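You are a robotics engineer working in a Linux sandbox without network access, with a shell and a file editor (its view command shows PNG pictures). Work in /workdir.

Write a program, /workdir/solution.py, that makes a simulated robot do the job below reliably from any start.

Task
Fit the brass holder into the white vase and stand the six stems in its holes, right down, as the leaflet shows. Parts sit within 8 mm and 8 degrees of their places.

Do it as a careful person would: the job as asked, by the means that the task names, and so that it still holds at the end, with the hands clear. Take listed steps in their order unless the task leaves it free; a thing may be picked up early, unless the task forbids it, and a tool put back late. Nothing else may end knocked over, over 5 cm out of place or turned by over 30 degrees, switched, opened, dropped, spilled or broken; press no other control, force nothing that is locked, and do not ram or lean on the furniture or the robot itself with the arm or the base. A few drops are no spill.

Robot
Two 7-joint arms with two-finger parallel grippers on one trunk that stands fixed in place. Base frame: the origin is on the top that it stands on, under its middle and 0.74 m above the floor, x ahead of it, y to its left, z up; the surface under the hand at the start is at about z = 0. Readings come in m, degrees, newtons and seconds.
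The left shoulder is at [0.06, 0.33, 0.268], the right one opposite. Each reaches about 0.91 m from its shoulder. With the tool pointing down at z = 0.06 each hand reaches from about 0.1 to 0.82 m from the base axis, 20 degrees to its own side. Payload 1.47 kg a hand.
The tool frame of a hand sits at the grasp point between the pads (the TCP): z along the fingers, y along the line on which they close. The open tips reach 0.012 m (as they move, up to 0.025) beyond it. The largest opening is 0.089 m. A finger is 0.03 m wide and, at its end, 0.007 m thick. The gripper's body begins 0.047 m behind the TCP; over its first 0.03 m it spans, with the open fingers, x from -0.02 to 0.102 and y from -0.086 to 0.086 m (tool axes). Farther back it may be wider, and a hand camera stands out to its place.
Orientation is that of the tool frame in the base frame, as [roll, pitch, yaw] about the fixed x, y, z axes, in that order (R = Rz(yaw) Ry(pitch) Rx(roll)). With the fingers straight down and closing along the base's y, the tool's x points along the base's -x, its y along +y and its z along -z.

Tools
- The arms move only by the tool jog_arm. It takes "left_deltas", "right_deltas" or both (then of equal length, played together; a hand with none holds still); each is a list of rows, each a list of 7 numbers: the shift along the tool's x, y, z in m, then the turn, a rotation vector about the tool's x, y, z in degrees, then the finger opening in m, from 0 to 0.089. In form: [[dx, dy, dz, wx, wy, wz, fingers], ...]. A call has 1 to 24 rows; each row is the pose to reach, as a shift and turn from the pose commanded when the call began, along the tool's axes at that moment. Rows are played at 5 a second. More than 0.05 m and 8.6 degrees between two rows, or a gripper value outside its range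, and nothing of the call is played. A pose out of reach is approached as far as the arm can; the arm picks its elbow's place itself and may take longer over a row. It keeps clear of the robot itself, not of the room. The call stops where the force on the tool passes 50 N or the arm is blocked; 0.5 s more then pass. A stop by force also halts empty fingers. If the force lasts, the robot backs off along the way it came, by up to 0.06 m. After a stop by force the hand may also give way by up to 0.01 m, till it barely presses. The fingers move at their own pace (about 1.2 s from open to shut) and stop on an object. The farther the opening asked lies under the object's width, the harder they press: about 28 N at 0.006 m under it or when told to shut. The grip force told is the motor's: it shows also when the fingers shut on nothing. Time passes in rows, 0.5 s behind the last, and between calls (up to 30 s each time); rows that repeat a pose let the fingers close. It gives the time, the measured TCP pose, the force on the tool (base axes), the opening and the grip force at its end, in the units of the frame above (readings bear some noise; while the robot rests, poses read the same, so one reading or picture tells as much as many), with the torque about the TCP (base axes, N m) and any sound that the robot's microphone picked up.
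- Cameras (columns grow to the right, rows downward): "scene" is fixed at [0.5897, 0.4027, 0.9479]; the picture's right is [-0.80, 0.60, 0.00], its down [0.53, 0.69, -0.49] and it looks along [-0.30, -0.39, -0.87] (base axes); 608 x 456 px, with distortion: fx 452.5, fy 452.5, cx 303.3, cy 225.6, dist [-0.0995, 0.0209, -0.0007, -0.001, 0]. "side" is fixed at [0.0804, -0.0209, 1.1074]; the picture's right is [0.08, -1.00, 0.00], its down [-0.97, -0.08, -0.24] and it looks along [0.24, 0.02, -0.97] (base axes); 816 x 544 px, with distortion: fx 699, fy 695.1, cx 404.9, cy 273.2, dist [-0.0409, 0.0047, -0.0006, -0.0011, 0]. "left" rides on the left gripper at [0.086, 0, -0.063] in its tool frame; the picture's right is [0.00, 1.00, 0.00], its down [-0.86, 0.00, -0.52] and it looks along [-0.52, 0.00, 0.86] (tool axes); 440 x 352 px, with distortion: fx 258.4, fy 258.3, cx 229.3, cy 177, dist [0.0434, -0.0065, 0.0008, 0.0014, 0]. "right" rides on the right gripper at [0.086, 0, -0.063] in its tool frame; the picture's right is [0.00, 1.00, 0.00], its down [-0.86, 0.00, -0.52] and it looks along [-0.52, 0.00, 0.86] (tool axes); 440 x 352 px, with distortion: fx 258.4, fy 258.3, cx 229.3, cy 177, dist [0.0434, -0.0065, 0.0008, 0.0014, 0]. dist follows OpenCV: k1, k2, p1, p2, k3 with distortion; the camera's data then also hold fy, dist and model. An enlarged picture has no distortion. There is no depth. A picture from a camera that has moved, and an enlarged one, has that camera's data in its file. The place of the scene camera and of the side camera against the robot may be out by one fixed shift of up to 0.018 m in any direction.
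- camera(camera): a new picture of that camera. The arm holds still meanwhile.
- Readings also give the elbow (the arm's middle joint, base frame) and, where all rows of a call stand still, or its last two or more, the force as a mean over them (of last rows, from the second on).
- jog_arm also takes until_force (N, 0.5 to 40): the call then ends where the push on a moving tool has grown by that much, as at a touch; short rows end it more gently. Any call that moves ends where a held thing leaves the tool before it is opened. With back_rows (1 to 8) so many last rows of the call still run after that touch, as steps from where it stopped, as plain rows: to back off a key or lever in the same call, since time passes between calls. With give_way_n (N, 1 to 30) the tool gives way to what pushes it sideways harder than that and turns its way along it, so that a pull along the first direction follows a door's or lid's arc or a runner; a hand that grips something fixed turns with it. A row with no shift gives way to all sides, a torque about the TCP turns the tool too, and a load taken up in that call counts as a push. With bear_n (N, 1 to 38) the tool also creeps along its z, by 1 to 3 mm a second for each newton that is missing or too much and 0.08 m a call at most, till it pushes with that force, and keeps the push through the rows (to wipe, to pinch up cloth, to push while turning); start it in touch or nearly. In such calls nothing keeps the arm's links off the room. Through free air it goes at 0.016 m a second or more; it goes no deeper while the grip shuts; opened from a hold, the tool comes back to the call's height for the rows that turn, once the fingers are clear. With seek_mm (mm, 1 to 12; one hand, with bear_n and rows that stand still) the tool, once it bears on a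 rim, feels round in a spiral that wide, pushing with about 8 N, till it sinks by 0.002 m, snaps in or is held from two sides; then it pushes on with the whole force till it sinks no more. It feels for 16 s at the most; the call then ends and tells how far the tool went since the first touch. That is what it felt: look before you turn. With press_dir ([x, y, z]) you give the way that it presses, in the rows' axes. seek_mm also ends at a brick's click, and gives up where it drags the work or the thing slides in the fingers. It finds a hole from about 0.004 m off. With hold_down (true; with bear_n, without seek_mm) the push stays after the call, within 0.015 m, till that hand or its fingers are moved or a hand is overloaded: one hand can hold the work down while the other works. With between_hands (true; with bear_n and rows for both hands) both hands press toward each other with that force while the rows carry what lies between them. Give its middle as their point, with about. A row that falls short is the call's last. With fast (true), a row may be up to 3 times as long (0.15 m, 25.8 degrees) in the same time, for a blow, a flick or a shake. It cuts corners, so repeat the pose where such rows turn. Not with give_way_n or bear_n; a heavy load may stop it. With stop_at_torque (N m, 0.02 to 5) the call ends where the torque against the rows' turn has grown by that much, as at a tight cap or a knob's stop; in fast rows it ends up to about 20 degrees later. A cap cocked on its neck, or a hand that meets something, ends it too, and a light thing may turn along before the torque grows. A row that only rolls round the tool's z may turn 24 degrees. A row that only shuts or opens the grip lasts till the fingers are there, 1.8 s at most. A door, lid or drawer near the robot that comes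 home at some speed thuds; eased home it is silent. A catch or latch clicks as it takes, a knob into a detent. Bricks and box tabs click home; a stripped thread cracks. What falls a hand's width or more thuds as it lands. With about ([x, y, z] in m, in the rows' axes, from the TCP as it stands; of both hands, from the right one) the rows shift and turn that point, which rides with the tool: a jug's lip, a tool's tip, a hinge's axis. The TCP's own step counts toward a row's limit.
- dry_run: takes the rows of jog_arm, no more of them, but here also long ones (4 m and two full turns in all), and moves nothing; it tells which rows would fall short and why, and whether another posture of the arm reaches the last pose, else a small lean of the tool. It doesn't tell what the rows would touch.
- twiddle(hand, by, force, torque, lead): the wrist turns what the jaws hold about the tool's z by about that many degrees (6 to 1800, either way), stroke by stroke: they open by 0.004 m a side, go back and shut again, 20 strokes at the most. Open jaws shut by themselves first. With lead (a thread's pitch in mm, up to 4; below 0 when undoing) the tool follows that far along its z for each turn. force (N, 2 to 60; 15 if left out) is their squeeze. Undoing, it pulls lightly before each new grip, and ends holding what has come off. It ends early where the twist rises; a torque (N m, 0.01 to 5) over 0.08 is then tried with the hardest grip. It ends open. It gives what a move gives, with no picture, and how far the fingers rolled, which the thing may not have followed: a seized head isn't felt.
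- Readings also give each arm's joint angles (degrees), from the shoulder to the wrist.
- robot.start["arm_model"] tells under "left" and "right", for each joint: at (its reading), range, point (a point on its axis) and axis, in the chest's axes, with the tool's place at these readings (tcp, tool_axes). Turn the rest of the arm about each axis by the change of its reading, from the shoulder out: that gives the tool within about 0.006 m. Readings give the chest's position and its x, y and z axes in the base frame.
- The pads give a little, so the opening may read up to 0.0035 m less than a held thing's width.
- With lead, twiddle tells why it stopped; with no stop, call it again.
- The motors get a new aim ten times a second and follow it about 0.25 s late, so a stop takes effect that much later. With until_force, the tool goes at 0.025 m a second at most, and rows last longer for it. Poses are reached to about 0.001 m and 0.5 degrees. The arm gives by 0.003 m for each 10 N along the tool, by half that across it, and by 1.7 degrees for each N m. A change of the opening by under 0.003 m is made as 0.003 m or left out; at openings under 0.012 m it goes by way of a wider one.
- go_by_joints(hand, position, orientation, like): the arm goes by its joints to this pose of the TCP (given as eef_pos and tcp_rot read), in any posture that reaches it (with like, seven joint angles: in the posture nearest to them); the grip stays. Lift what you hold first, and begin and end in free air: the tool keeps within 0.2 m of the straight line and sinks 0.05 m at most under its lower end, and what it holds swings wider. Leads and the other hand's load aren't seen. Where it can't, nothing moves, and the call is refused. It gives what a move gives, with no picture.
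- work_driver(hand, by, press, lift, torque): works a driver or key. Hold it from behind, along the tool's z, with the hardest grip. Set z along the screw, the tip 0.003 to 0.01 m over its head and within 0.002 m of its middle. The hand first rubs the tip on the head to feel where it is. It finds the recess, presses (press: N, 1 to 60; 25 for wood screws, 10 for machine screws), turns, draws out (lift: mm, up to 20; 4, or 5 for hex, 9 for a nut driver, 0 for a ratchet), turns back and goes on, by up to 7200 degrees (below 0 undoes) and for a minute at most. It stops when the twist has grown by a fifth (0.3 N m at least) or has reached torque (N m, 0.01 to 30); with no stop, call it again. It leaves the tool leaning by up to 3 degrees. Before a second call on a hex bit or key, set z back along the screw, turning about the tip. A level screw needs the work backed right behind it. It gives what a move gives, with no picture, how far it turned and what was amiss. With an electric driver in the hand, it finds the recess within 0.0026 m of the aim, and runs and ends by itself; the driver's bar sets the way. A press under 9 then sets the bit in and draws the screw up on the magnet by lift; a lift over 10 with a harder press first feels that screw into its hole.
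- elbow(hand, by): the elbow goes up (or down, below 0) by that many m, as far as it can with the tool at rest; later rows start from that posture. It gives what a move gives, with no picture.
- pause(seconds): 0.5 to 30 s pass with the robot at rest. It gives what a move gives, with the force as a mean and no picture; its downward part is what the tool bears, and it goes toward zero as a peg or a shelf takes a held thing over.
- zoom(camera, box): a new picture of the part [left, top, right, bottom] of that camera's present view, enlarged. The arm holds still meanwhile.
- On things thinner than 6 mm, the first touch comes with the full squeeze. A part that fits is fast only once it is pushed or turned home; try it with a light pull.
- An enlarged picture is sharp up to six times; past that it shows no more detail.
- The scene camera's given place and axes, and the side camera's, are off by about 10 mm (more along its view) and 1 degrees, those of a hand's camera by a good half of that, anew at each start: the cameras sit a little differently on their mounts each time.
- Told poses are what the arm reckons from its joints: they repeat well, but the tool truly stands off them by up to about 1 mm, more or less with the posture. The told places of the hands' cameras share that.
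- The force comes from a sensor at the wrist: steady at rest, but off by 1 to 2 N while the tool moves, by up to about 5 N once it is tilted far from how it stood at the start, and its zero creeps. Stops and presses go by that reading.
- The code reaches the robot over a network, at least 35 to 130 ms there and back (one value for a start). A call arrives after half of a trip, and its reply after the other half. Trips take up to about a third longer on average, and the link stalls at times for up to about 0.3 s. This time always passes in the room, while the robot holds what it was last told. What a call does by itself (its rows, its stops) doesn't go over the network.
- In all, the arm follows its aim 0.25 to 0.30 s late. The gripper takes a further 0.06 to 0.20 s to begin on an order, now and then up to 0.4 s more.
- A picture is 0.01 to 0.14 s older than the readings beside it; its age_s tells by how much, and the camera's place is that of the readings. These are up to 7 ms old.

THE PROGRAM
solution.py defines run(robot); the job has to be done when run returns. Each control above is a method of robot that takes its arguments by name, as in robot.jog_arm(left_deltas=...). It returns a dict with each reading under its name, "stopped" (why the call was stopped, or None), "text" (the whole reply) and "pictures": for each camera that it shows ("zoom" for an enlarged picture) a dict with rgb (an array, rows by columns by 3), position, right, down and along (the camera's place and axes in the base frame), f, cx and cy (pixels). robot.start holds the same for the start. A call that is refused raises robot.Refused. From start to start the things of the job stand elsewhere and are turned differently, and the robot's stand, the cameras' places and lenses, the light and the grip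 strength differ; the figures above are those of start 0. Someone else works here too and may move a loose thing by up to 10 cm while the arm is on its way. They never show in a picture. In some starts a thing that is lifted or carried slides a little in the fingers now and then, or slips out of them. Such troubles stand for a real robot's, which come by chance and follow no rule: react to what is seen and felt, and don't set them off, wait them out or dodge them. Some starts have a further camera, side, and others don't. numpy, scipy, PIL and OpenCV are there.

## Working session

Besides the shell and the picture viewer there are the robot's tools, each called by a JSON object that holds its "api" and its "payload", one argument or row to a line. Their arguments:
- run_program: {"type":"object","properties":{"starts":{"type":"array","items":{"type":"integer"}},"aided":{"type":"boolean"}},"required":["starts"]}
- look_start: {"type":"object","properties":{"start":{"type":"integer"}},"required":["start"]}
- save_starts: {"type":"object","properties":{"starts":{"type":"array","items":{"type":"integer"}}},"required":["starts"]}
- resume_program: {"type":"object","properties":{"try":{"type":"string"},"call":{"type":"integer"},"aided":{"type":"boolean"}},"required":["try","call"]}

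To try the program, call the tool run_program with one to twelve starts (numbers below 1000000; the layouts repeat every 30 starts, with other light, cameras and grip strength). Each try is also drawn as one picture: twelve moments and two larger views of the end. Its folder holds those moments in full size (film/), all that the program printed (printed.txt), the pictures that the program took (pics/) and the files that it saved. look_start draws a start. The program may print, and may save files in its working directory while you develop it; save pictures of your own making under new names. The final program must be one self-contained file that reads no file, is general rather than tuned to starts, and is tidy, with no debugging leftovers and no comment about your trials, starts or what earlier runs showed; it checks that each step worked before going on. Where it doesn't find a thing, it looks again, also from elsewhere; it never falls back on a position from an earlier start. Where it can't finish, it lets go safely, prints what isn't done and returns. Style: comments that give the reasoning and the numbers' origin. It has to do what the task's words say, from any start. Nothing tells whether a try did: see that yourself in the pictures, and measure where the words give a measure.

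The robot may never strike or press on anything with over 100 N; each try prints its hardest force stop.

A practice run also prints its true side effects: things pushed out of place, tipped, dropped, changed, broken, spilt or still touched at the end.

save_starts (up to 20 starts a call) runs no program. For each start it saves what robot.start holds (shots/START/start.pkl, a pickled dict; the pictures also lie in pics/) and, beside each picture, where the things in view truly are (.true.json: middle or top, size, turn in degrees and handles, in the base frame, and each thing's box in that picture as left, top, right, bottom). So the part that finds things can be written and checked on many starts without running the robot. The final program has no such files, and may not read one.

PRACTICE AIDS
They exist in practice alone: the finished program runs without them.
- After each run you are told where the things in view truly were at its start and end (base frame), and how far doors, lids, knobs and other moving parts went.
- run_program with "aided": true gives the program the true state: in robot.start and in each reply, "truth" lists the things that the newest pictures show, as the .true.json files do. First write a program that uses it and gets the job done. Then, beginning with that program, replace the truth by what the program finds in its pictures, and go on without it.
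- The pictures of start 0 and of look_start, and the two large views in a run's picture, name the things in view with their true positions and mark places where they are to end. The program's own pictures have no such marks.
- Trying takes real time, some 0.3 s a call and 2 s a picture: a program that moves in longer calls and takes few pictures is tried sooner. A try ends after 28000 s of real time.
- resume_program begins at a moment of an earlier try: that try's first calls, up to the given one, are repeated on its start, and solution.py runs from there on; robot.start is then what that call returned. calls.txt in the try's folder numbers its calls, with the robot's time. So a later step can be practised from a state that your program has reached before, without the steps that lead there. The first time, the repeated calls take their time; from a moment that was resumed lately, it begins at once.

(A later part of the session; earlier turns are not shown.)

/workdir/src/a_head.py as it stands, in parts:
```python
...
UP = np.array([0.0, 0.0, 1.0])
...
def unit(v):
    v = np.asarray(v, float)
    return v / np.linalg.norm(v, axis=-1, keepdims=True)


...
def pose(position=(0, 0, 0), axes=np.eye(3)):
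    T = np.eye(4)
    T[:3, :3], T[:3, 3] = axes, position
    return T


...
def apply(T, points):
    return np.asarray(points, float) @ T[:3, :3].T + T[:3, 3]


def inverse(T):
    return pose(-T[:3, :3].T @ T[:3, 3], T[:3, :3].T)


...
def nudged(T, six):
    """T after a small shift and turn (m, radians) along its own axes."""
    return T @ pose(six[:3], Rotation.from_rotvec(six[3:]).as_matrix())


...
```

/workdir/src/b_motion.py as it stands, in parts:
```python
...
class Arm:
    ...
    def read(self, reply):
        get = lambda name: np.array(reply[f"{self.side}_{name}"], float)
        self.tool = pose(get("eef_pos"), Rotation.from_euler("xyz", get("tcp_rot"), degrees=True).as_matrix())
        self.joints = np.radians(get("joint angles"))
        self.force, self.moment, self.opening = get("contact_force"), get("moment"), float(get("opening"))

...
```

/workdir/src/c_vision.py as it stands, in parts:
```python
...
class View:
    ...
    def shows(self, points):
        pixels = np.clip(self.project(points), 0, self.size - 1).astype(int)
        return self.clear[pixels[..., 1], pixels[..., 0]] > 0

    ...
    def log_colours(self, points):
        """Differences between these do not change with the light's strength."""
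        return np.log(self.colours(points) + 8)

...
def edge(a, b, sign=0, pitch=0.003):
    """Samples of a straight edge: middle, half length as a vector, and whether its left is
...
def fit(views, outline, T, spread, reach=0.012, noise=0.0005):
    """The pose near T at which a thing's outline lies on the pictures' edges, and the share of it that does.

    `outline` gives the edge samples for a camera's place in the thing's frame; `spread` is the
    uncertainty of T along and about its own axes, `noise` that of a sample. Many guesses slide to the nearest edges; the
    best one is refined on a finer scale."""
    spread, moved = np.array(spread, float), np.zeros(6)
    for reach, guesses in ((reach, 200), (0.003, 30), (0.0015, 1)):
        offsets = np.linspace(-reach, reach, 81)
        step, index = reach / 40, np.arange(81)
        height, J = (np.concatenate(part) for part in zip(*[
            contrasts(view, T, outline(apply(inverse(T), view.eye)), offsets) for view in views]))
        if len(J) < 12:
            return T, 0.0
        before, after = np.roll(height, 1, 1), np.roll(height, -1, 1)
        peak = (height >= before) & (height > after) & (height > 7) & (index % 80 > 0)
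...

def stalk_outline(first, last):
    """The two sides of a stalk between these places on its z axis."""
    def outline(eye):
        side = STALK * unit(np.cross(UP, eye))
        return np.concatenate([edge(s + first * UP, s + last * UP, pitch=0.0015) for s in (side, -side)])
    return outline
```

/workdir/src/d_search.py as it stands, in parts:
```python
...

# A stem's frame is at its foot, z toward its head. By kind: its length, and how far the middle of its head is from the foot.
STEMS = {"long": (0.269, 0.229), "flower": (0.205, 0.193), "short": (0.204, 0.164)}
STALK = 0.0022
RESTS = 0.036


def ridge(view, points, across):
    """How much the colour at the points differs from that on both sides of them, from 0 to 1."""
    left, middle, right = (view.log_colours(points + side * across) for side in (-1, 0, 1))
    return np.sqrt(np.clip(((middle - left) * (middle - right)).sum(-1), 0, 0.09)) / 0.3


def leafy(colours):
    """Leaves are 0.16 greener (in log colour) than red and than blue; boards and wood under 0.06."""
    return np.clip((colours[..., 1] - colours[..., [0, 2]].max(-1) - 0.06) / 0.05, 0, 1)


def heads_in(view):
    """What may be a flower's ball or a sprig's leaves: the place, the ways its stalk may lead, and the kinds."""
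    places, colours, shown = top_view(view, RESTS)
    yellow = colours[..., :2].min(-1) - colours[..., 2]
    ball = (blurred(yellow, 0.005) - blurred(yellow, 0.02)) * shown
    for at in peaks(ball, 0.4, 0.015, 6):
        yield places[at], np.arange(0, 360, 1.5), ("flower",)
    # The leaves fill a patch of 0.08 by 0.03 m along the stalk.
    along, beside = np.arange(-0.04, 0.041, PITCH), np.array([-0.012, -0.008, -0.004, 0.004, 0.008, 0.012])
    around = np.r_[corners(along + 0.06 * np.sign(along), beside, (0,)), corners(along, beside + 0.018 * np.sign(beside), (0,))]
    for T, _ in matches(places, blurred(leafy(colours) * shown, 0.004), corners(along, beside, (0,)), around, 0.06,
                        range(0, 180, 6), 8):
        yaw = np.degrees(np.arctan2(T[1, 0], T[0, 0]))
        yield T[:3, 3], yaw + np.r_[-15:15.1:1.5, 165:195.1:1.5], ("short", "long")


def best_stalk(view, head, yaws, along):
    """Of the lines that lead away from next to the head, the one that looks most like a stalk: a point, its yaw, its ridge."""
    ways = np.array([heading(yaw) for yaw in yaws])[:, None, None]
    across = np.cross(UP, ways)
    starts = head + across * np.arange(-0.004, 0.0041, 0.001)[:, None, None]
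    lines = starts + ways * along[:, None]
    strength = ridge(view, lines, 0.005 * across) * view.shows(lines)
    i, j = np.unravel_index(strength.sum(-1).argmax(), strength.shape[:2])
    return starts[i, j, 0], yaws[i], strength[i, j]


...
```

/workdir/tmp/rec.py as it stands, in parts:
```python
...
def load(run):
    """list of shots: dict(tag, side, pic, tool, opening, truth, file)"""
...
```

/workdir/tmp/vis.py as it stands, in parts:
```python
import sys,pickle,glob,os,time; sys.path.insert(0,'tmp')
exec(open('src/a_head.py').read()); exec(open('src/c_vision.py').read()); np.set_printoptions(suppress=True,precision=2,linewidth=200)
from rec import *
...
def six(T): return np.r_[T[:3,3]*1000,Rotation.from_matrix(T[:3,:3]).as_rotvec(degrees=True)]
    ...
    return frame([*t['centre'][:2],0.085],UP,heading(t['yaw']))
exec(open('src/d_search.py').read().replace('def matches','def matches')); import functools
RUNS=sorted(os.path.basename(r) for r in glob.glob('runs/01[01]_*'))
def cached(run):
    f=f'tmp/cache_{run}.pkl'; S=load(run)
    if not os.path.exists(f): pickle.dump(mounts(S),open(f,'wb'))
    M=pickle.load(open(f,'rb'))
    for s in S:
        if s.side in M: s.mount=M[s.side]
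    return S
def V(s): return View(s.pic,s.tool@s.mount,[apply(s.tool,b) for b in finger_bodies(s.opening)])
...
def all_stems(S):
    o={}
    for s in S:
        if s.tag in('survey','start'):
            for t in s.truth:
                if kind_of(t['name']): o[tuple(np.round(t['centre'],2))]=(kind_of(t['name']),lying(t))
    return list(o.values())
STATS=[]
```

View /workdir/tmp/v.png

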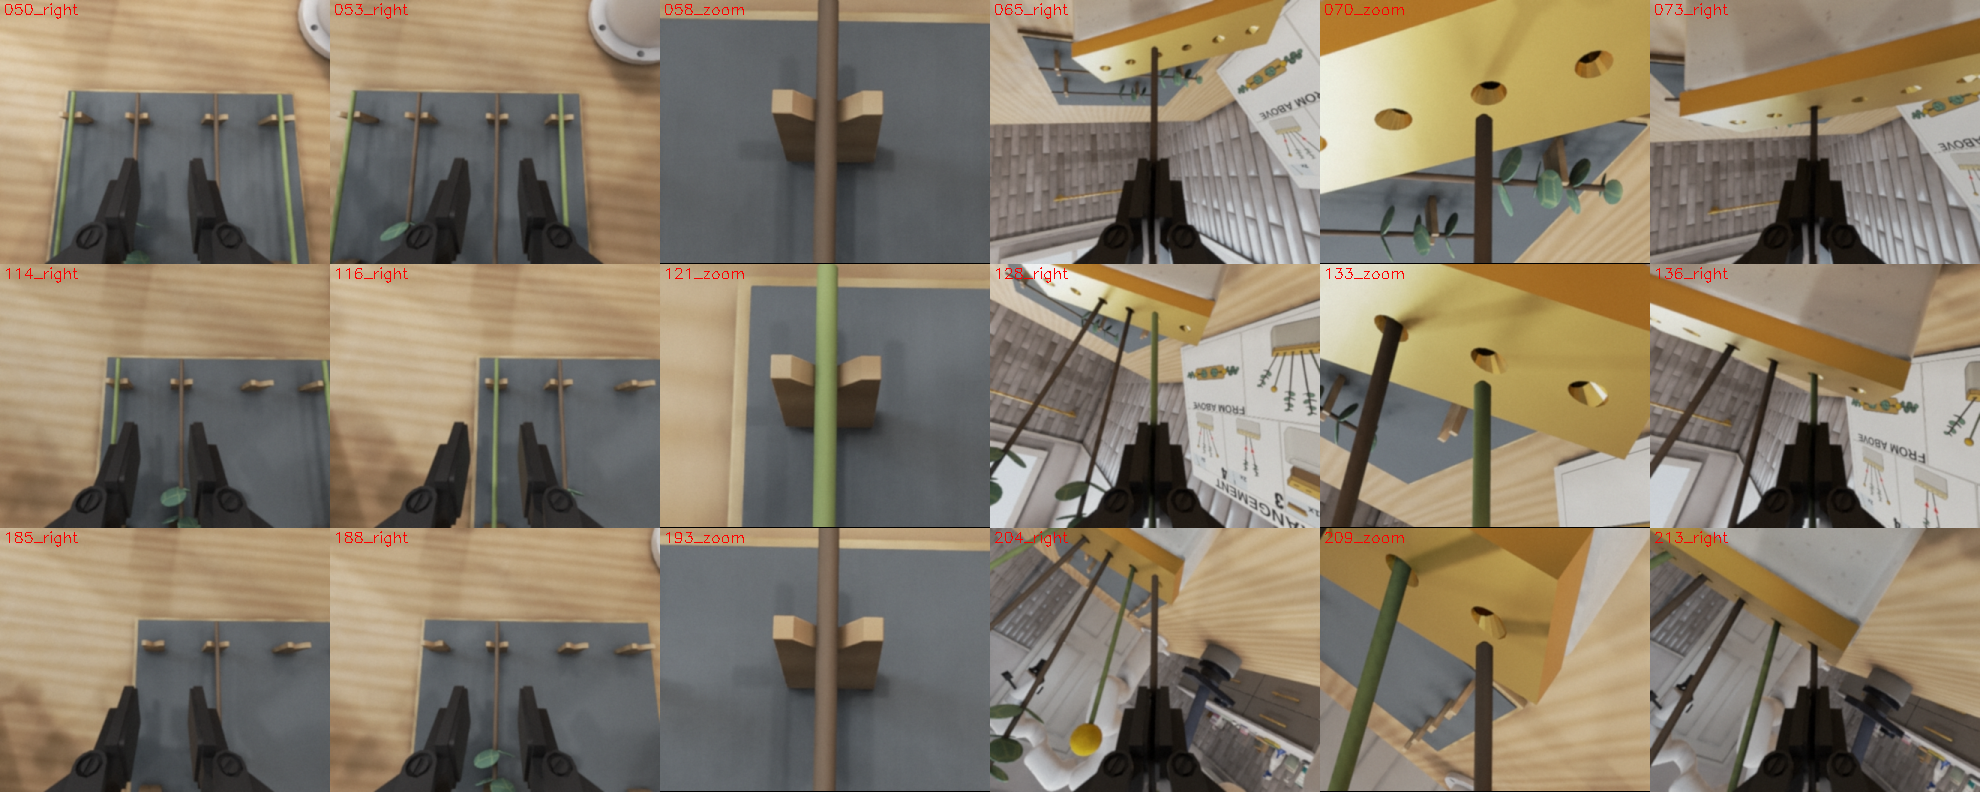

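```bash
cd /workdir; export OMP_NUM_THREADS=1 OPENBLAS_NUM_THREADS=1
cat runs/01[01]_*/log.txt runs/01[01]_*/printed.txt 2>/dev/null | grep -h '^SIDE' | sort | uniq -c | sort -rn; cat tmp/t4.py; cat tmp/t3.py; grep -h "holder pre\|SEAT\|HELD pre\|VFIT" runs/011_start7[69]/log.txt runs/011_start7[69]/printed.txt | cut -c1-600
```

```text
     33 SIDE 90
     31 SIDE -90
      9 SIDE -75
      6 SIDE 105
      5 SIDE 75
      5 SIDE -105
      3 SIDE -45
      2 SIDE -60
      2 SIDE -15
      1 SIDE 45
      1 SIDE 15
exec(open('tmp/vis.py').read())
exec(open('src/b_motion.py').read()); exec(open('src/aided.py').read().split('def view_from')[0])
VERB=False
S=load(sys.argv[1]); M=mounts(S); ims=[]
G=grasp_of(40)
for s in S:
    if s.tag in ('hole_zoom','hole_pre','hole_in'):
        v=View(s.pic,s.tool@M[s.side]); t=s.thing('holder') or t; H0=true_holder(t)
        H,q=fit([v],holder_outline,H0,[0.002,0.002,0.001,0.003,0.003,0.02],0.005)
        foot=(s.tool@inverse(G))[:3,3]; k=np.argmin([np.linalg.norm(hole_pose(H,k)[:3,3]-foot) for k in range(6)])
        x,a,_=HOLES[k]; F=H@pose((x,0,0),turn((0,1,0),a))
        print(s.tag,k,round(q,2),six(inverse(H0)@H),'foot in hole',apply(inverse(F),foot)*1000 if s.tag!='hole_zoom' else '')
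        if s.tag!='hole_zoom' and s.n>S[-1].n-20:
            im=draw(v,H,holder_outline(apply(inverse(H),v.eye)),scale=4); draw(v,s.tool@inverse(G),stalk_outline(0.0022,0,0.02)(apply(G@inverse(s.tool),v.eye)),scale=4,im=im,col=(255,0,0))
            u,w=(v.project(foot)*4).astype(int); im=np.pad(im,((300,300),(300,300),(0,0)))[w:w+600,u:u+600]; ims.append(im)
sheet(ims,'tmp/m1.png',2)
import pickle,re,glob
exec(''.join(open(f'src/{n}.py').read() for n in ['a_head','b_motion','dev']))
class Rb: pass
def parts(arm,q):
    T,links=arm.chain.links(q); own=np.r_[links[0],carried(T[0],np.r_[BODY,finger_balls(0.0)])]
    o=arm.other.balls()
    d=np.linalg.norm(own[:,None,:3]-o[None,:,:3],axis=2)-own[:,None,3]-o[None,:,3]
    i,j=np.unravel_index(d.argmin(),d.shape)
    return round(d.min(),3),int(i),int(j),round(float(gaps(own[3:],arm.room.things['stand'])),3)
c=pickle.load(open('runs/010_start65/record.pkl','rb'))
r=Rb(); r.start=c[0]['reply']; room=Room(); L=Arm(r,'left',room); R=Arm(r,'right',room); L.other=R; R.other=L
L.read([x for x in c if x['name']=='go_by_joints' and 170<x['reply']['t']<180][0]['reply']); print(np.degrees(L.joints))
seen=set()
for l in open('runs/010_start65/printed.txt'):
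    if 'REFUSED' in l:
        a,b=[tuple(float(x) for x in s.split()) for s in re.findall(r'\[(.*?)\]',l)]
        for n,q in (('ok',a),('REF',b)):
            if (n,q) not in seen and len(seen)<40: seen.add((n,q)); print(n,[int(x) for x in q],parts(R,np.radians(q)))
low=[]
for f in glob.glob('runs/0[01]*/record.pkl'):
    c=pickle.load(open(f,'rb')); r.start=c[0]['reply']; L=Arm(r,'left',room); R=Arm(r,'right',room); L.other=R; R.other=L
    m=[]
    for x in c:
        if x['name']=='go_by_joints':
            L.read(x['reply']); R.read(x['reply']); a=L if x['kw']['hand']=='left' else R; m.append(parts(a,a.joints))
    if m: print(f,min(m))
VFIT 1.0 [-0.3  1.2 84.9]
holder pre {'name': 'brass stem holder', 'centre': [0.362, -0.096, 0.114], 'size': [0.166, 0.052, 0.046], 'yaw': -1.0, 'tilt': 0, 'foot_top_z': [0.091, 0.137]} {'name': 'white vase', 'centre': [0.362, -0.097, 0.043], 'size': [0.168, 0.056, 0.085], 'yaw': -2.0, 'tilt': 0, 'foot_top_z': [0.0, 0.085]}
HELD pre 0.98 [-0.3  0.2 -5.7] [-0.   0.1 -0.1] 0.052
SEAT [-1.90555484 -0.28934877 19.19017818]
VFIT 0.9196428571428571 [-0.4 -0.4 84.9]
holder pre {'name': 'brass stem holder', 'centre': [0.318, -0.196, 0.114], 'size': [0.166, 0.052, 0.046], 'yaw': 167.0, 'tilt': 0, 'foot_top_z': [0.091, 0.137]} {'name': 'white vase', 'centre': [0.318, -0.196, 0.043], 'size': [0.168, 0.056, 0.085], 'yaw': 167.0, 'tilt': 0, 'foot_top_z': [0.0, 0.085]}
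HELD pre 0.97 [ 0.1 -0.2 -1.2] [-0.  -0.2 -0.1] 0.0519
SEAT [-1.64417857  0.40591695 19.60359536]
```

```bash
cd /workdir; for r in runs/010_start* runs/011_start*; do echo "$r: $(cat $r/log.txt $r/printed.txt 2>/dev/null | grep -h '^HELD' | awk '{printf "%s ", $0}' | sed -E 's/HELD //g; s/\[ ?[-0-9. ]+\] (0\.0[0-9]+)/\1;/g' | cut -c1-330)"; done; grep -h -B3 -A3 "left the tool" runs/011_start77/log.txt runs/011_start77/printed.txt runs/011_start80/log.txt runs/011_start80/printed.txt 2>/dev/null | cut -c1-260
```

```text
runs/010_start62: lifted 0.97 [ 0.4 -0.3 -0.5] 0.052; a 0.97 [ 0.4 -0.3 -0.5] 0.052; b 0.96 [ 0.4 -0.3 -0.5] 0.052; pre 0.96 [ 0.4 -0.3 -0.6] 0.052; 
runs/010_start64: lifted 0.97 [-0.4  0.2 -0.1] 0.0521; a 0.99 [-0.5  0.2 -0.2] 0.0521; b 0.97 [-0.5  0.2 -0.1] 0.0521; pre 0.98 [-0.5  0.2 -0.2] 0.0521; 
runs/010_start65: lifted 0.97 [-1.2  0.1 -1.9] 0.052; a 0.97 [-1.2  0.2 -1.9] 0.052; b 0.96 [-1.2  0.2 -1.8] 0.052; pre 0.96 [-1.2  0.2 -1.9] 0.052; 
runs/010_start66: lifted 0.97 [ 0.7 -0.2 -0.2] 0.052; a 0.97 [ 0.8 -0.2 -0.2] 0.052; b 0.98 [ 0.6 -0.2 -0.2] 0.052; pre 0.99 [ 0.6 -0.2 -0.2] 0.052; 
runs/010_start68: lifted 0.92 [-0.6  0.3 -0.2] 0.052; a 0.93 [-0.9  0.3 -0.4] 0.052; b 0.93 [-0.8  0.3 -0.3] 0.052; pre 0.91 [-0.8  0.3 -0.4] 0.052; 
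runs/010_start69: lifted 0.99 [ 0.5 -0.1 -0.1] 0.052; a 0.97 [ 0.9 -0.2 -9. ] 0.052; b 0.94 [ 0.8 -0.2 -9. ] 0.052; pre 0.94 [ 0.8 -0.2 -9. ] 0.052; 
runs/011_start70: lifted 0.98 [-0.6  0.1 -2.7] 0.0519; a 0.98 [-0.6  0.1 -2.7] 0.0519; b 0.99 [-0.6  0.1 -2.7] 0.0519; pre 0.97 [-0.6  0.1 -2.7] 0.0519; 
runs/011_start71: lifted 0.99 [-0.6  0.1 -0.5] 0.0521; a 0.99 [-0.5  0.2 -0.5] 0.0521; b 0.97 [-0.5  0.1 -0.5] 0.0521; pre 0.99 [-0.5  0.2 -0.5] 0.0521; 
runs/011_start72: lifted 0.97 [ 1.2 -0.1 -0.5] 0.0519; a 0.98 [ 1.2 -0.1 -0.5] 0.0519; b 0.98 [ 1.2 -0.1 -0.5] 0.0519; pre 0.98 [ 1.2 -0.2 -0.5] 0.0519; 
runs/011_start73: lifted 0.97 [-0.3  0.2 -0.9] 0.052; a 0.95 [-0.1  0.2 -0.8] 0.052; b 0.97 [-0.2  0.2 -0.9] 0.052; pre 0.97 [-0.   0.2 -0.8] 0.052; 
runs/011_start74: lifted 0.97 [ 0.7 -0.1 -0.9] 0.052; a 0.96 [ 0.7 -0.2 -0.9] 0.052; b 0.97 [ 0.7 -0.2 -1. ] 0.052; pre 0.94 [ 0.8 -0.1 -1. ] 0.052; 
runs/011_start75: lifted 0.97 [ 0.9  0.2 -0.1] 0.0521; a 0.99 [ 0.7  0.2 -0.2] 0.0521; b 0.99 [ 0.7  0.1 -0.2] 0.0521; pre 0.96 [ 0.8  0.1 -2.9] 0.0521; 
runs/011_start76: lifted 0.95 [-0.   0.1 -0.4] 0.052; a 0.96 [-0.2  0.1 -3.2] 0.052; b 0.96 [-0.   0.1 -5.5] 0.052; pre 0.98 [-0.3  0.2 -5.7] 0.052; 
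runs/011_start77: lifted 0.26 [4.4 0.7 2.7] 0.0483; a 0.19 [ 2.2  0.5 -6.7] [0.5 0.1 0.1] 0.0 b 0.25 [ 3.5 -0.6 -5. ] [-0.1 -0.9  0.1] 0.0 lifted 0.92 [-0.6  0.2 -1.2] 0.052; a 0.92 [-0.7  0.2 -1.1] 0.052; b 0.91 [-0.6  0.2 -1.1] 0.052; pre 0.92 [-0.7  0.2 -1.2] 0.052; 
runs/011_start78: lifted 1.0 [-0.3  0.2 -0.1] 0.052; a 0.99 [-0.3  0.1 -0.2] 0.052; b 0.99 [-0.3  0.1 -0.1] 0.052; pre 0.98 [-0.3  0.1 -0.1] 0.052; 
runs/011_start79: lifted 0.98 [-0.  -0.2 -1.2] 0.0519; a 0.98 [ 0.  -0.1 -1.2] 0.0519; b 0.96 [ 0.  -0.1 -1.1] 0.0519; pre 0.97 [ 0.1 -0.2 -1.2] 0.0519; 
runs/011_start80: lifted 0.21 [ 0.9  1.3 -9.7] 0.0196; lifted 0.96 [-0.8  0.2 -0.5] 0.052; a 0.94 [-0.8  0.3 -0.5] 0.052; b 0.93 [-0.8  0.2 -0.5] 0.052; pre 0.96 [-0.8  0.3 -0.6] 0.052; 
runs/011_start81: lifted 0.97 [ 0.7 -0.2 -1.2] 0.0521; a 0.98 [ 1.1 -0.2 -1.4] 0.0521; b 0.97 [ 1.  -0.2 -1.3] 0.0521; pre 0.95 [ 0.9 -0.2 -1.3] 0.0521; 
holder lifted {'name': 'brass stem holder', 'centre': [0.337, -0.507, 0.032], 'size': [0.166, 0.052, 0.046], 'yaw': 28.0, 'tilt': 0, 'foot_top_z': [0.009, 0.055]}
HELD lifted 0.26 [4.4 0.7 2.7] [0.8 1.5 0.5] 0.0483
right travel choice 1 cost 1.15 of 93
right swing t 22.8 [  10.  -42.   17.  149.   12.   72. -141.] dq [-44.  17. -17.  -1. -11. -15.  80.] stopped (right hand): the held thing left the tool; the commanded pose is now the measured one
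right swing t 24.7 [  16.  -20.    1.  132.    6.   77. -121.] dq [ 0.  0. -0. -0. -0.  0. -0.] None
right swing t 25.9 [  10.  -42.   17.  149.   12.   72. -141.] dq [ 3.  0. -2.  0. -2. -0.  1.] None
HELD a 0.19 [ 2.2  0.5 -6.7] [0.5 0.1 0.1] 0.0
--
right jog t 17.4 [ 0.3972 -0.4998  0.1156] err [-0.   0.   0.4] f [-0.2  0.  -0.2] m [ 0.01 -0.04  0.  ] op 0.072 None
right jog t 18.7 [ 0.3975 -0.4988  0.0648] err [ 0.4 -0.1 -0.4] f [-0.2  0.  -0.4] m [ 0.01 -0.02  0.  ] op 0.072 None
right jog t 20.6 [ 0.3975 -0.4989  0.065 ] err [ 0.4 -0.2 -0.2] f [-0.1 -0.3  0.2] m [0.05 0.03 0.04] op 0.052 None
right jog t 22.3 [ 0.3968 -0.4988  0.1794] err [-0.3 -0.1 -5.8] f [-0.2 -0.2 -0.2] m [ 0.04 -0.02  0.  ] op 0.0196 stopped in row 5 (right hand): the held thing left the tool; the commanded pose is now the measured one
holder lifted {'name': 'brass stem holder', 'centre': [0.396, -0.499, 0.032], 'size': [0.166, 0.052, 0.046], 'yaw': 18.0, 'tilt': 0, 'foot_top_z': [0.009, 0.055]}
HELD lifted 0.21 [ 0.9  1.3 -9.7] [ 1.6 -1.9 -0.9] 0.0196
right jog t 24.2 [ 0.3969 -0.4988  0.1791] err [ 0.1  0.  -0.3] f [ 0.  -0.3 -0.5] m [0.05 0.   0.  ] op 0.0716 None
```

```bash
cd /workdir; export OMP_NUM_THREADS=1 OPENBLAS_NUM_THREADS=1
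python - <<'E'
s=open('src/d_search.py').read()
old='''# A stem's frame is at its foot, z toward its head. By kind: its length, and how far the middle of its head is from the foot.
STEMS = {"long": (0.269, 0.229), "flower": (0.205, 0.193), "short": (0.204, 0.164)}
STALK = 0.0022
RESTS = 0.036


'''
assert old in s
s=s.replace(old,'')
open('src/d_search.py','w').write(s)
c=open('src/c_vision.py').read()
c=c.replace("def stalk_outline(first, last):",old+"def stalk_outline(first, last):")
c=c.rstrip()+'''


def foot_in(view, T):
    """The frame at the end of the stalk that shows along T's z axis, and how clearly it shows (0 to 1)."""
    along = np.arange(-0.025, 0.05, 0.00025)
    line = apply(T, np.outer(along, UP))
    across = 0.004 * unit(np.cross(T[:3, 2], T[:3, 3] - view.eye))
    left, middle, right = (view.log_colours(line + side * across) for side in (-1, 0, 1))
    apart = np.linalg.norm([middle - left, middle - right], axis=2).min(0)
    odd = np.linalg.norm(middle - np.median(middle[along > 0.015], 0), axis=1)
    stalk = apart / (apart + 0.5 * odd + 0.03) * view.shows(line)
    k = np.cumsum(stalk[::-1] - 0.5)[::-1].argmax()
    return T @ pose(along[k] * UP), (stalk[k:].mean() if 0.02 > along[k] > along[8] and view.shows(line[k - 8]) else 0.0)


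'''
open('src/c_vision.py','w').write(c)
E
cat > tmp/t11.py <<'E'
exec(open('tmp/vis.py').read())
rng=np.random.default_rng(0); A=[];B=[]
for run in RUNS:
    S=cached(run); T=all_stems(S)
    sides=[s for s in S if s.tag=='stem_side']; overs=[s for s in S if s.tag=='stem_over']
    for a,b in zip(sides,overs):
        kind,U=min(T,key=lambda t:np.linalg.norm(apply(t[1],(0,0,0.09))[:2]-b.tool[:2,3]))
        G=nudged(U,rng.normal(0,1,6)*[0,0.002,0.004,0.012,0,0]); va,vb=V(a),V(b)
        P=G@pose((0,0,0.06))
        P,q=fit([va,vb],stalk_outline(-0.055,0.055),P,[0.004,0.004,1e-4,0.02,0.02,1e-4],0.012)
        F,c=foot_in(vb,P@pose((0,0,-0.06)))
        e=six(inverse(U@pose((0,0,0.088)))@F@pose((0,0,0.088))); A.append(np.r_[e,q,c])
        if np.abs(e[:3]).max()>2 or q<0.6 or c<0.6: print(run,b.file[-13:],kind,e,round(q,2),round(c,2))
A=np.array(A); print(len(A),A.mean(0),A.std(0),A.min(0),A.max(0),sep='\n')
E
python tmp/t11.py
```

```text
010_start62 /083_left.png long [-8.9  -3.16 33.63  0.23 -0.17  0.01] 0.79 0.0
010_start62 /116_left.png flower [ 3.83  1.19  0.42  0.02 -0.19 -0.01] 0.55 0.92
010_start62 149_right.png flower [-1.84 -0.53 -3.06  0.21 -0.67 -0.  ] 0.82 0.94
010_start62 177_right.png short [-11.96  -3.38  32.44   0.1   -0.44   0.  ] 0.74 0.0
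010_start64 /114_left.png flower [-16.94   0.28  -8.29   0.09  -0.16  -0.  ] 0.72 0.95
010_start64 /143_left.png flower [ 3.12  1.92  0.24 -0.03 -0.6  -0.  ] 0.6 0.94
010_start65 053_right.png long [-3.98 -0.18 -3.46  0.28  0.43 -0.01] 0.75 0.79
010_start65 146_right.png flower [-17.43   0.85  -7.44  -0.59   0.34  -0.  ] 0.93 0.94
010_start65 /349_left.png short [-7.57 -4.41 32.04 -0.49  0.56 -0.  ] 0.63 0.0
010_start66 /078_left.png long [-1.18 -0.2  -2.05  0.06  0.32  0.  ] 0.6 0.82
010_start66 /106_left.png flower [-0.67 -0.4  -2.41  0.26  0.4   0.  ] 0.72 0.94
010_start66 138_right.png flower [-14.     0.42  -6.11   0.16  -0.63   0.  ] 0.94 0.93
010_start66 170_right.png short [-1.94  2.71 34.96  0.51 -0.16 -0.  ] 0.56 0.0
010_start66 /198_left.png short [-10.     1.4   -5.03   0.43  -0.08  -0.  ] 0.7 0.87
010_start68 /145_left.png flower [ 2.42  0.95  0.52  0.01  0.59 -0.  ] 0.72 0.93
010_start68 208_right.png short [ 0.98 -2.7  38.37 -0.29 -0.1  -0.  ] 0.53 0.0
010_start69 056_right.png long [-0.64 -3.23  8.22 -0.42  0.21 -0.  ] 0.57 0.64
010_start69 215_right.png short [-17.94  -3.44  -8.45  -0.47   0.15  -0.  ] 0.73 0.85
011_start70 085_right.png long [-16.21   0.53  -7.47   0.39  -0.11   0.  ] 0.71 0.8
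011_start70 223_right.png short [ 1.47 -0.44 -1.12  0.3  -0.49  0.01] 0.58 0.88
011_start71 053_right.png long [ 3.26  0.79  0.33  0.3   0.44 -0.  ] 0.76 0.83
011_start71 /159_left.png flower [-12.21   0.06  -5.82   0.08  -0.14  -0.  ] 0.81 0.93
011_start72 050_right.png long [-5.15  1.35 -3.43  0.37 -0.05 -0.  ] 0.84 0.87
011_start72 /087_left.png long [-11.01   1.4   -4.83   0.6   -0.16   0.  ] 0.67 0.84
011_start72 /123_left.png flower [-1.33  0.66 -2.19  0.05 -0.26  0.01] 0.86 0.93
011_start72 /156_left.png flower [-11.58  -2.53   4.67  -0.12   0.37  -0.  ] 0.85 0.65
011_start72 221_right.png short [-6.02  0.04 -1.87  0.47 -0.12  0.  ] 0.76 0.82
011_start73 084_right.png long [ 1.05 -2.31 39.07 -0.04 -0.02  0.  ] 0.53 0.0
011_start73 /150_left.png flower [ 1.17  1.37 -1.25 -0.67  0.76 -0.01] 0.59 0.94
011_start73 188_right.png short [-10.81  -2.58   7.28  -0.36  -0.36  -0.01] 0.71 0.56
011_start73 223_right.png short [-10.07  -3.86  34.07  -0.06   0.46   0.  ] 0.71 0.0
011_start74 /085_left.png long [-6.42 -0.19 -3.44 -0.29  0.45  0.  ] 0.68 0.83
011_start74 /153_left.png flower [-2.91  0.31 -1.59 -0.19 -1.58  0.01] 0.65 0.9
011_start74 191_right.png short [-10.91  -3.08   6.8    0.06  -0.21   0.  ] 0.77 0.61
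011_start74 224_right.png short [-4.93 -0.04 -2.83 -0.47  0.11 -0.  ] 0.84 0.87
011_start75 053_right.png long [-10.06   1.03  -4.12   0.     0.01  -0.  ] 0.8 0.86
011_start75 /087_left.png long [-9.79 -2.19 35.05 -0.16  0.18 -0.  ] 0.68 0.0
011_start75 /122_left.png flower [ 0.83 -0.17 -1.07  0.05  0.16  0.01] 0.57 0.88
011_start75 197_right.png short [-10.22  -3.87  36.86  -0.11   0.47  -0.  ] 0.82 0.0
011_start75 /232_left.png short [-10.06  -3.62  33.35   0.17   0.1   -0.  ] 0.81 0.0
011_start76 056_right.png long [ 2.3  -2.42 38.38 -0.15 -0.22  0.  ] 0.53 0.0
011_start76 /124_left.png flower [ 2.25  0.88 -1.18 -0.55  1.3   0.  ] 0.82 0.94
011_start76 194_right.png short [ 2.61  0.29  0.4  -0.18  0.09  0.  ] 0.91 0.86
011_start76 238_right.png flower [ 1.47 -6.84 38.05 -0.75 -0.03  0.  ] 0.13 0.0
011_start77 /148_left.png flower [ 4.51  1.13  1.09 -0.4   0.28  0.  ] 0.57 0.93
011_start77 /182_left.png flower [-14.69  -0.24  -4.41  -0.08  -0.11  -0.  ] 0.77 0.95
011_start77 218_right.png short [ 0.53 -1.6  36.94 -0.26  0.16 -0.  ] 0.52 0.0
011_start77 255_right.png short [ 0.   -2.11 35.45 -0.1  -0.59 -0.  ] 0.56 0.0
011_start78 /087_left.png long [-8.93 -3.26 33.75 -0.33  0.39  0.  ] 0.8 0.0
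011_start78 193_right.png short [-11.08  -2.89   8.25  -0.42   0.39  -0.  ] 0.75 0.56
011_start78 225_right.png short [-5.08 -0.1  -2.11  0.15 -0.1   0.  ] 0.85 0.86
011_start79 056_right.png long [ 6.6   1.6   0.99 -0.2  -0.18 -0.  ] 0.69 0.83
011_start79 088_right.png long [-0.1  -2.08 36.25 -0.14 -0.76 -0.  ] 0.55 0.0
011_start80 065_right.png long [ 0.39 -2.26  0.6  -0.4  -0.56  0.  ] 0.52 0.59
011_start80 /132_left.png flower [ 2.18  1.61  0.02 -0.3  -0.58 -0.  ] 0.66 0.93
011_start81 053_right.png long [-0.39  0.32 -2.18  0.36 -0.22  0.01] 0.7 0.84
011_start81 087_right.png long [-14.36  -0.36  -6.96   0.16  -0.24   0.01] 0.68 0.83
101
[-2.86 -0.43  4.56 -0.1  -0.06  0.    0.74  0.72]
[ 5.5   1.61 13.73  0.32  0.45  0.    0.13  0.32]
[-17.94  -6.84  -8.45  -0.89  -1.58  -0.01   0.13   0.  ]
[ 6.6   2.71 39.07  0.6   1.3   0.02  0.96  0.95]
```

```bash
cd /workdir; export OMP_NUM_THREADS=1 OPENBLAS_NUM_THREADS=1
python - <<'E'
s=open('src/d_search.py').read()
i=s.index("def ridge(view"); j=s.index("def leafy")
ridge=s[i:j]; s=s[:i]+s[j:]
open('src/d_search.py','w').write(s)
c=open('src/c_vision.py').read()
i=c.index("def stalk_outline"); j=c.index("def foot_in")
c=c[:i]+'''def ridge(view, points, across):
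    """How much the colour at the points differs from that on both sides of them."""
    left, middle, right = (view.log_colours(points + side * across) for side in (-1, 0, 1))
    return np.sqrt(np.maximum(((middle - left) * (middle - right)).sum(-1), 0)) * view.shows(points)


def stalk_near(views, T, length, reach):
    """The frame near T whose z axis lies on a stalk for that length, and the stalk's least contrast in the pictures.

    In each picture the straight line with the best ridge is taken, and then set between the stalk's edges."""
    share, offsets = np.linspace(0, 1, 40)[:, None], np.arange(-reach, reach, 0.0005)
    ends = np.array(list(itertools.combinations_with_replacement(range(len(offsets)), 2)))
    ends = np.r_[ends, ends[:, ::-1]]
    ends = ends[np.abs(ends[:, 0] - ends[:, 1]) * 0.0005 < 0.1 * length]
    points, rows, shifts, least = share * length * UP, [], [], 1.0
    for view in views:
        across = unit(np.cross(UP, apply(inverse(T), view.eye)))
        strength = ridge(view, apply(T, points[:, None] + offsets[:, None] * across), 0.0035 * T[:3, :3] @ across)
        strength = ndimage.gaussian_filter1d(strength, 2, axis=1)
        lines = np.rint(ends[:, 0] + share * (ends[:, 1] - ends[:, 0])).astype(int)
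        found = np.take_along_axis(strength, lines, 1)
        best = np.sqrt(found).sum(0).argmax()
        least = min(least, np.median(found[:, best]))
        rows.append(np.c_[np.tile(across, (40, 1)), np.cross(points, across)])
        shifts.append(offsets[lines[:, best]])
    T = nudged(T, np.linalg.lstsq(np.concatenate(rows), np.concatenate(shifts), rcond=1e-4)[0])

    def outline(eye):
        side = STALK * unit(np.cross(UP, eye))
        return np.concatenate([edge(s, s + length * UP, pitch=0.0015) for s in (side, -side)])
    T, support = fit(views, outline, T, [0.001, 0.001, 1e-5, 0.01, 0.01, 1e-5], 0.002, 0.0003)
    STATS[:] = least, support  # DEV
    return T, least


'''+c[j:]
c=c.replace("for reach, guesses in ((reach, 200), (0.003, 30), (0.0015, 1)):","for reach, guesses in ((reach, 200), (min(reach, 0.003), 30), (0.0015, 1)):")
open('src/c_vision.py','w').write(c)
s=open('src/d_search.py').read()
s=s.replace("strength = ridge(view, lines, 0.005 * across) * view.shows(lines)","strength = np.minimum(ridge(view, lines, 0.005 * across) / 0.3, 1)")
open('src/d_search.py','w').write(s)
E
cat > tmp/t11.py <<'E'
exec(open('tmp/vis.py').read())
rng=np.random.default_rng(0); A=[];B=[]
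for run in RUNS:
    S=cached(run); T=all_stems(S)
    sides=[s for s in S if s.tag=='stem_side']; overs=[s for s in S if s.tag=='stem_over']
    for a,b in zip(sides,overs):
        kind,U=min(T,key=lambda t:np.linalg.norm(apply(t[1],(0,0,0.09))[:2]-b.tool[:2,3]))
        G=nudged(U,rng.normal(0,1,6)*[0.003,0.002,0.004,0.012,0,0]); va,vb=V(a),V(b)
        P,q=stalk_near([va,vb],G,0.06,0.012)
        F,c=foot_in(vb,P)
        e=six(inverse(U)@F); A.append(np.r_[e,STATS,c])
        if np.abs(e[:3]).max()>2.5 or q<0.08 or c<0.6: print(run,b.file[-13:],kind,e,np.array(STATS),round(c,2))
A=np.array(A); print(len(A),A.mean(0),A.std(0),A.min(0),A.max(0),sep='\n')
E
time python tmp/t11.py
```

```text
010_start62 /083_left.png long [-5.45 -0.05 -3.1  -1.6   5.61 -0.05] [0.23 0.55] 0.79
010_start62 177_right.png short [-6.11 -0.54 -4.53 -1.53  5.63 -0.02] [0.21 0.62] 0.84
010_start64 /172_left.png short [-4.95 -0.94 -3.32 -1.35  6.78 -0.09] [0.28 0.75] 0.83
010_start65 053_right.png long [-2.37  0.13 -2.8   0.32  5.04 -0.06] [0.2  0.59] 0.79
010_start65 /114_left.png flower [ 4.14 -0.05  0.06 -0.52 -5.35 -0.07] [0.57 0.74] 0.92
010_start65 /349_left.png short [-2.96 -2.21 -2.49 -1.26  4.92 -0.03] [0.19 0.62] 0.82
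010_start66 /078_left.png long [-4.85  0.08 -3.3   0.28 -0.27 -0.  ] [0.2  0.69] 0.83
010_start66 /106_left.png flower [ 3.21 -0.27 -0.4   0.18 -1.32  0.01] [0.55 0.62] 0.95
010_start66 170_right.png short [-3.84  0.21 -3.13  2.53 -5.18 -0.01] [0.26 0.65] 0.83
010_start68 053_right.png long [-2.95 -0.03 -2.65 -0.71  6.07 -0.01] [0.21 0.61] 0.79
010_start68 084_right.png long [-3.11 -1.32 -2.24 -0.62  2.7  -0.02] [0.19 0.74] 0.82
010_start69 056_right.png long [-2.52 -1.41 -2.32 -0.7   2.67 -0.01] [0.25 0.68] 0.83
010_start69 087_right.png long [-3.52 -2.03 -3.03 -1.03  6.88 -0.08] [0.19 0.71] 0.83
010_start69 185_right.png short [-6.46 -0.39 -4.09 -1.69  5.65 -0.04] [0.26 0.51] 0.74
010_start69 215_right.png short [-9.67 -3.   -5.3  -1.51  8.39 -0.01] [0.23 0.66] 0.85
011_start70 053_right.png long [-3.53 -0.33 -2.74 -0.86  5.36  0.08] [0.25 0.58] 0.82
011_start70 085_right.png long [-5.33  0.58 -3.64 -1.54  5.99  0.11] [0.25 0.59] 0.82
011_start70 192_right.png short [-3.79  0.18 -2.28 -1.73  2.6   0.01] [0.23 0.53] 0.86
011_start70 223_right.png short [-1.74  0.1  -2.55  0.32  3.83 -0.02] [0.24 0.61] 0.88
011_start71 053_right.png long [-2.55  1.   -1.35 -0.05  6.81 -0.04] [0.22 0.73] 0.86
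011_start72 050_right.png long [-5.17  1.51 -3.64  0.9   7.61 -0.03] [0.27 0.64] 0.85
011_start72 /087_left.png long [-4.66  0.34 -2.83 -1.34  5.53  0.06] [0.24 0.7 ] 0.86
011_start72 /123_left.png flower [-1.7   0.71 -2.7  -0.06  2.02 -0.05] [0.61 0.85] 0.93
011_start73 223_right.png short [-5.99 -0.59 -2.28 -0.66  5.63 -0.03] [0.18 0.56] 0.84
011_start74 050_right.png long [ 3.5  -2.1   1.07 -1.31 -2.48 -0.01] [0.3  0.92] 0.83
011_start74 191_right.png short [-3.57 -0.81 -1.81 -0.59  5.5  -0.04] [0.24 0.57] 0.83
011_start74 224_right.png short [-6.86 -0.81 -3.61 -0.56  4.81 -0.04] [0.26 0.74] 0.87
011_start75 /087_left.png long [-3.82 -0.48 -1.93 -1.78  8.98  0.07] [0.25 0.59] 0.86
011_start75 197_right.png short [-4.45 -1.06 -1.97 -0.32  5.41 -0.04] [0.23 0.74] 0.84
011_start76 /088_left.png long [-7.42 -2.82 -3.72  0.56 -3.75  0.  ] [0.24 0.84] 0.66
011_start76 227_right.png short [-4.44  1.67 -2.47 -0.27 -2.42 -0.02] [0.31 0.71] 0.84
011_start76 238_right.png flower [12.2  11.28 38.15  1.9  13.46 -0.17] [0.   0.35] 0.0
011_start77 /112_left.png long [-6.92  0.36 -2.46 -1.57  5.83  0.04] [0.19 0.39] 0.86
011_start77 /182_left.png flower [-3.78  0.26 -0.45  0.31  1.15 -0.01] [0.65 0.8 ] 0.95
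011_start78 052_right.png long [-3.86  0.8  -2.15 -1.71  4.91  0.04] [0.2  0.66] 0.86
011_start78 /087_left.png long [-3.6  -0.64 -2.61 -1.63  4.89  0.04] [0.22 0.51] 0.83
011_start80 /098_left.png long [ 3.58  0.25  1.15  0.99 -4.67 -0.04] [0.26 0.87] 0.8
011_start80 203_right.png short [-6.13 -2.16 -3.31 -3.34  5.5   0.04] [0.21 0.42] 0.84
011_start81 053_right.png long [-2.02  0.55 -2.93 -0.12  3.02 -0.05] [0.24 0.6 ] 0.83
011_start81 087_right.png long [-4.13 -0.32 -3.34  0.08  1.38  0.02] [0.25 0.69] 0.84
101
[-1.31 -0.02 -1.2  -0.35  1.3  -0.01  0.36  0.69  0.86]
[3.01 1.42 4.13 0.89 3.95 0.04 0.18 0.11 0.1 ]
[ -9.67  -3.    -5.3   -3.34 -11.32  -0.17   0.     0.35   0.  ]
[12.2  11.28 38.15  2.53 13.46  0.11  0.73  0.93  0.95]
real	0m4.940s
user	0m4.808s
sys	0m0.104s
```

```bash
cd /workdir; export OMP_NUM_THREADS=1 OPENBLAS_NUM_THREADS=1
cat runs/0*/log.txt runs/0*/printed.txt 2>/dev/null | grep -h "CHANGED\|MOVED" | awk '{print $1,$2,$4,$5,$6}' | sort | uniq -c; cat tmp/dist.sh; python - <<'E'
exec(open('tmp/vis.py').read())
import json
for run in RUNS:
    S=load(run); n=int(run.split('start')[1])%30
    st={}
    for f in glob.glob(f'shots/{n}/pics/*.true.json')+glob.glob(f'shots/{n}/*.true.json'):
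        j=json.load(open(f)); j=j if isinstance(j,list) else j.get('things',j)
        for t in j: st.setdefault(t['name'],[]).append(t['centre'])
    out=[]
    for s in S:
        if s.tag=='survey':
            for t in s.truth:
                if t['name'] in st:
                    d=min(np.linalg.norm(np.subtract(t['centre'],c)) for c in st[t['name']])
                    if d>0.004: out.append((t['name'],round(d,3)))
    print(run,len(st),set(out))
E
```

```text
      1 CHANGED holder_around 'brass stem holder',
      1 CHANGED holder_gripped 'brass stem holder',
     21 CHANGED holder_lifted 'brass stem holder',
     21 CHANGED holder_pre 'brass stem holder',
     21 CHANGED holder_seated 'brass stem holder',
      6 CHANGED hole_out 'brass stem holder',
      2 CHANGED hole_out 'white vase', 'centre':
      6 CHANGED hole_pre 'brass stem holder',
      1 CHANGED hole_pre 'vase fittings board',
      2 CHANGED hole_pre 'white vase', 'centre':
     21 CHANGED vase_a 'brass stem holder',
     21 CHANGED vase_b 'brass stem holder',
      2 STEM MOVED 'long eucalyptus sprig',
      1 STEM MOVED 'short eucalyptus sprig',
      2 STEM MOVED 'yellow drumstick flower',
for r in "$@"; do echo $r; grep -E "MOVED|DROPPED|JAMMED|TROUBLE|REFUSED|SEAT|VFIT" $r/log.txt | cut -c1-120 | head -8 | tr '\n' ';'; grep -E "^HELD (lifted|pre)" $r/log.txt | awk '{printf "%s; ", $0}' | cut -c1-330; echo; grep INHAND $r/log.txt | python3 -c "
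import sys,re
for l in sys.stdin:
    v=[float(x) for x in re.search(r'\[(.*?)\]',l).group(1).split()]
    if max(map(abs,v))>2.5: print('   ',l.strip()[:100])
" | head -5; grep CHANGED $r/log.txt | grep -v "stem holder" | cut -c1-200; done
010_start62 8 set()
010_start64 8 set()
010_start65 8 set()
010_start66 8 set()
010_start68 8 set()
010_start69 8 set()
011_start70 8 set()
011_start71 8 set()
011_start72 8 set()
011_start73 8 set()
011_start74 8 set()
011_start75 8 set()
011_start76 8 set()
011_start77 8 set()
011_start78 8 set()
011_start79 8 set()
011_start80 8 set()
011_start81 8 set()
```

```bash
cd /workdir; grep -l "MOVED" runs/0*/log.txt runs/0*/printed.txt 2>/dev/null; grep -h "MOVED" runs/0*/log.txt runs/0*/printed.txt 2>/dev/null | cut -c1-420; grep -l "CHANGED hole_out 'white\|CHANGED hole_pre {'name': 'white\|CHANGED hole_pre {'name': 'vase" runs/0*/log.txt runs/0*/printed.txt 2>/dev/null; ls runs/011_start70 | head -20; cat runs/011_start70/calls.txt | head -5
```

```text
runs/011_start76/log.txt
runs/011_start79/log.txt
runs/011_start81/log.txt
runs/009_start32/printed.txt
runs/009_start41/printed.txt
STEM MOVED {'name': 'short eucalyptus sprig', 'centre': [0.331, -0.411, 0.036], 'size': [0.037, 0.037, 0.204], 'yaw': -84.0, 'tilt': 90, 'foot_top_z': [0.018, 0.055]} {'name': 'short eucalyptus sprig', 'centre': [0.261, -0.013, 0.05], 'size': [0.037, 0.037, 0.204], 'yaw': -88.0, 'tilt': 115, 'foot_top_z': [-0.017, 0.117]}
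STEM MOVED {'name': 'long eucalyptus sprig', 'centre': [0.363, -0.357, 0.036], 'size': [0.037, 0.037, 0.269], 'yaw': -99.0, 'tilt': 90, 'foot_top_z': [0.018, 0.055]} {'name': 'long eucalyptus sprig', 'centre': [0.193, -0.205, 0.012], 'size': [0.037, 0.037, 0.269], 'yaw': 54.0, 'tilt': 86, 'foot_top_z': [-0.019, 0.044]}
STEM MOVED {'name': 'long eucalyptus sprig', 'centre': [0.342, -0.305, 0.036], 'size': [0.037, 0.037, 0.269], 'yaw': -83.0, 'tilt': 90, 'foot_top_z': [0.018, 0.055]} {'name': 'long eucalyptus sprig', 'centre': [0.29, -0.122, 0.072], 'size': [0.037, 0.037, 0.269], 'yaw': 77.0, 'tilt': 120, 'foot_top_z': [-0.018, 0.161]}
STEM MOVED {'name': 'yellow drumstick flower', 'centre': [0.325, 0.071, 0.036], 'size': [0.024, 0.024, 0.205], 'yaw': -80.0, 'tilt': 90, 'foot_top_z': [0.024, 0.048]} {'name': 'yellow drumstick flower', 'centre': [0.452, -0.403, 0.012], 'size': [0.024, 0.024, 0.205], 'yaw': -18.0, 'tilt': 90, 'foot_top_z': [-0.005, 0.029]}
STEM MOVED {'name': 'yellow drumstick flower', 'centre': [0.327, 0.113, 0.036], 'size': [0.024, 0.024, 0.205], 'yaw': -81.0, 'tilt': 90, 'foot_top_z': [0.024, 0.048]} {'name': 'yellow drumstick flower', 'centre': [0.357, -0.059, 0.092], 'size': [0.024, 0.024, 0.205], 'yaw': -61.0, 'tilt': 152, 'foot_top_z': [-0.006, 0.189]}
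runs/009_start32/printed.txt
runs/009_start41/printed.txt
calls.txt
film
film.png
log.txt
pics
printed.txt
record.pkl
solution.py
1 0.1 s zoom
2 0.2 s zoom
3 0.3 s zoom
4 0.3 s zoom
5 2.6 s go_by_joints
```

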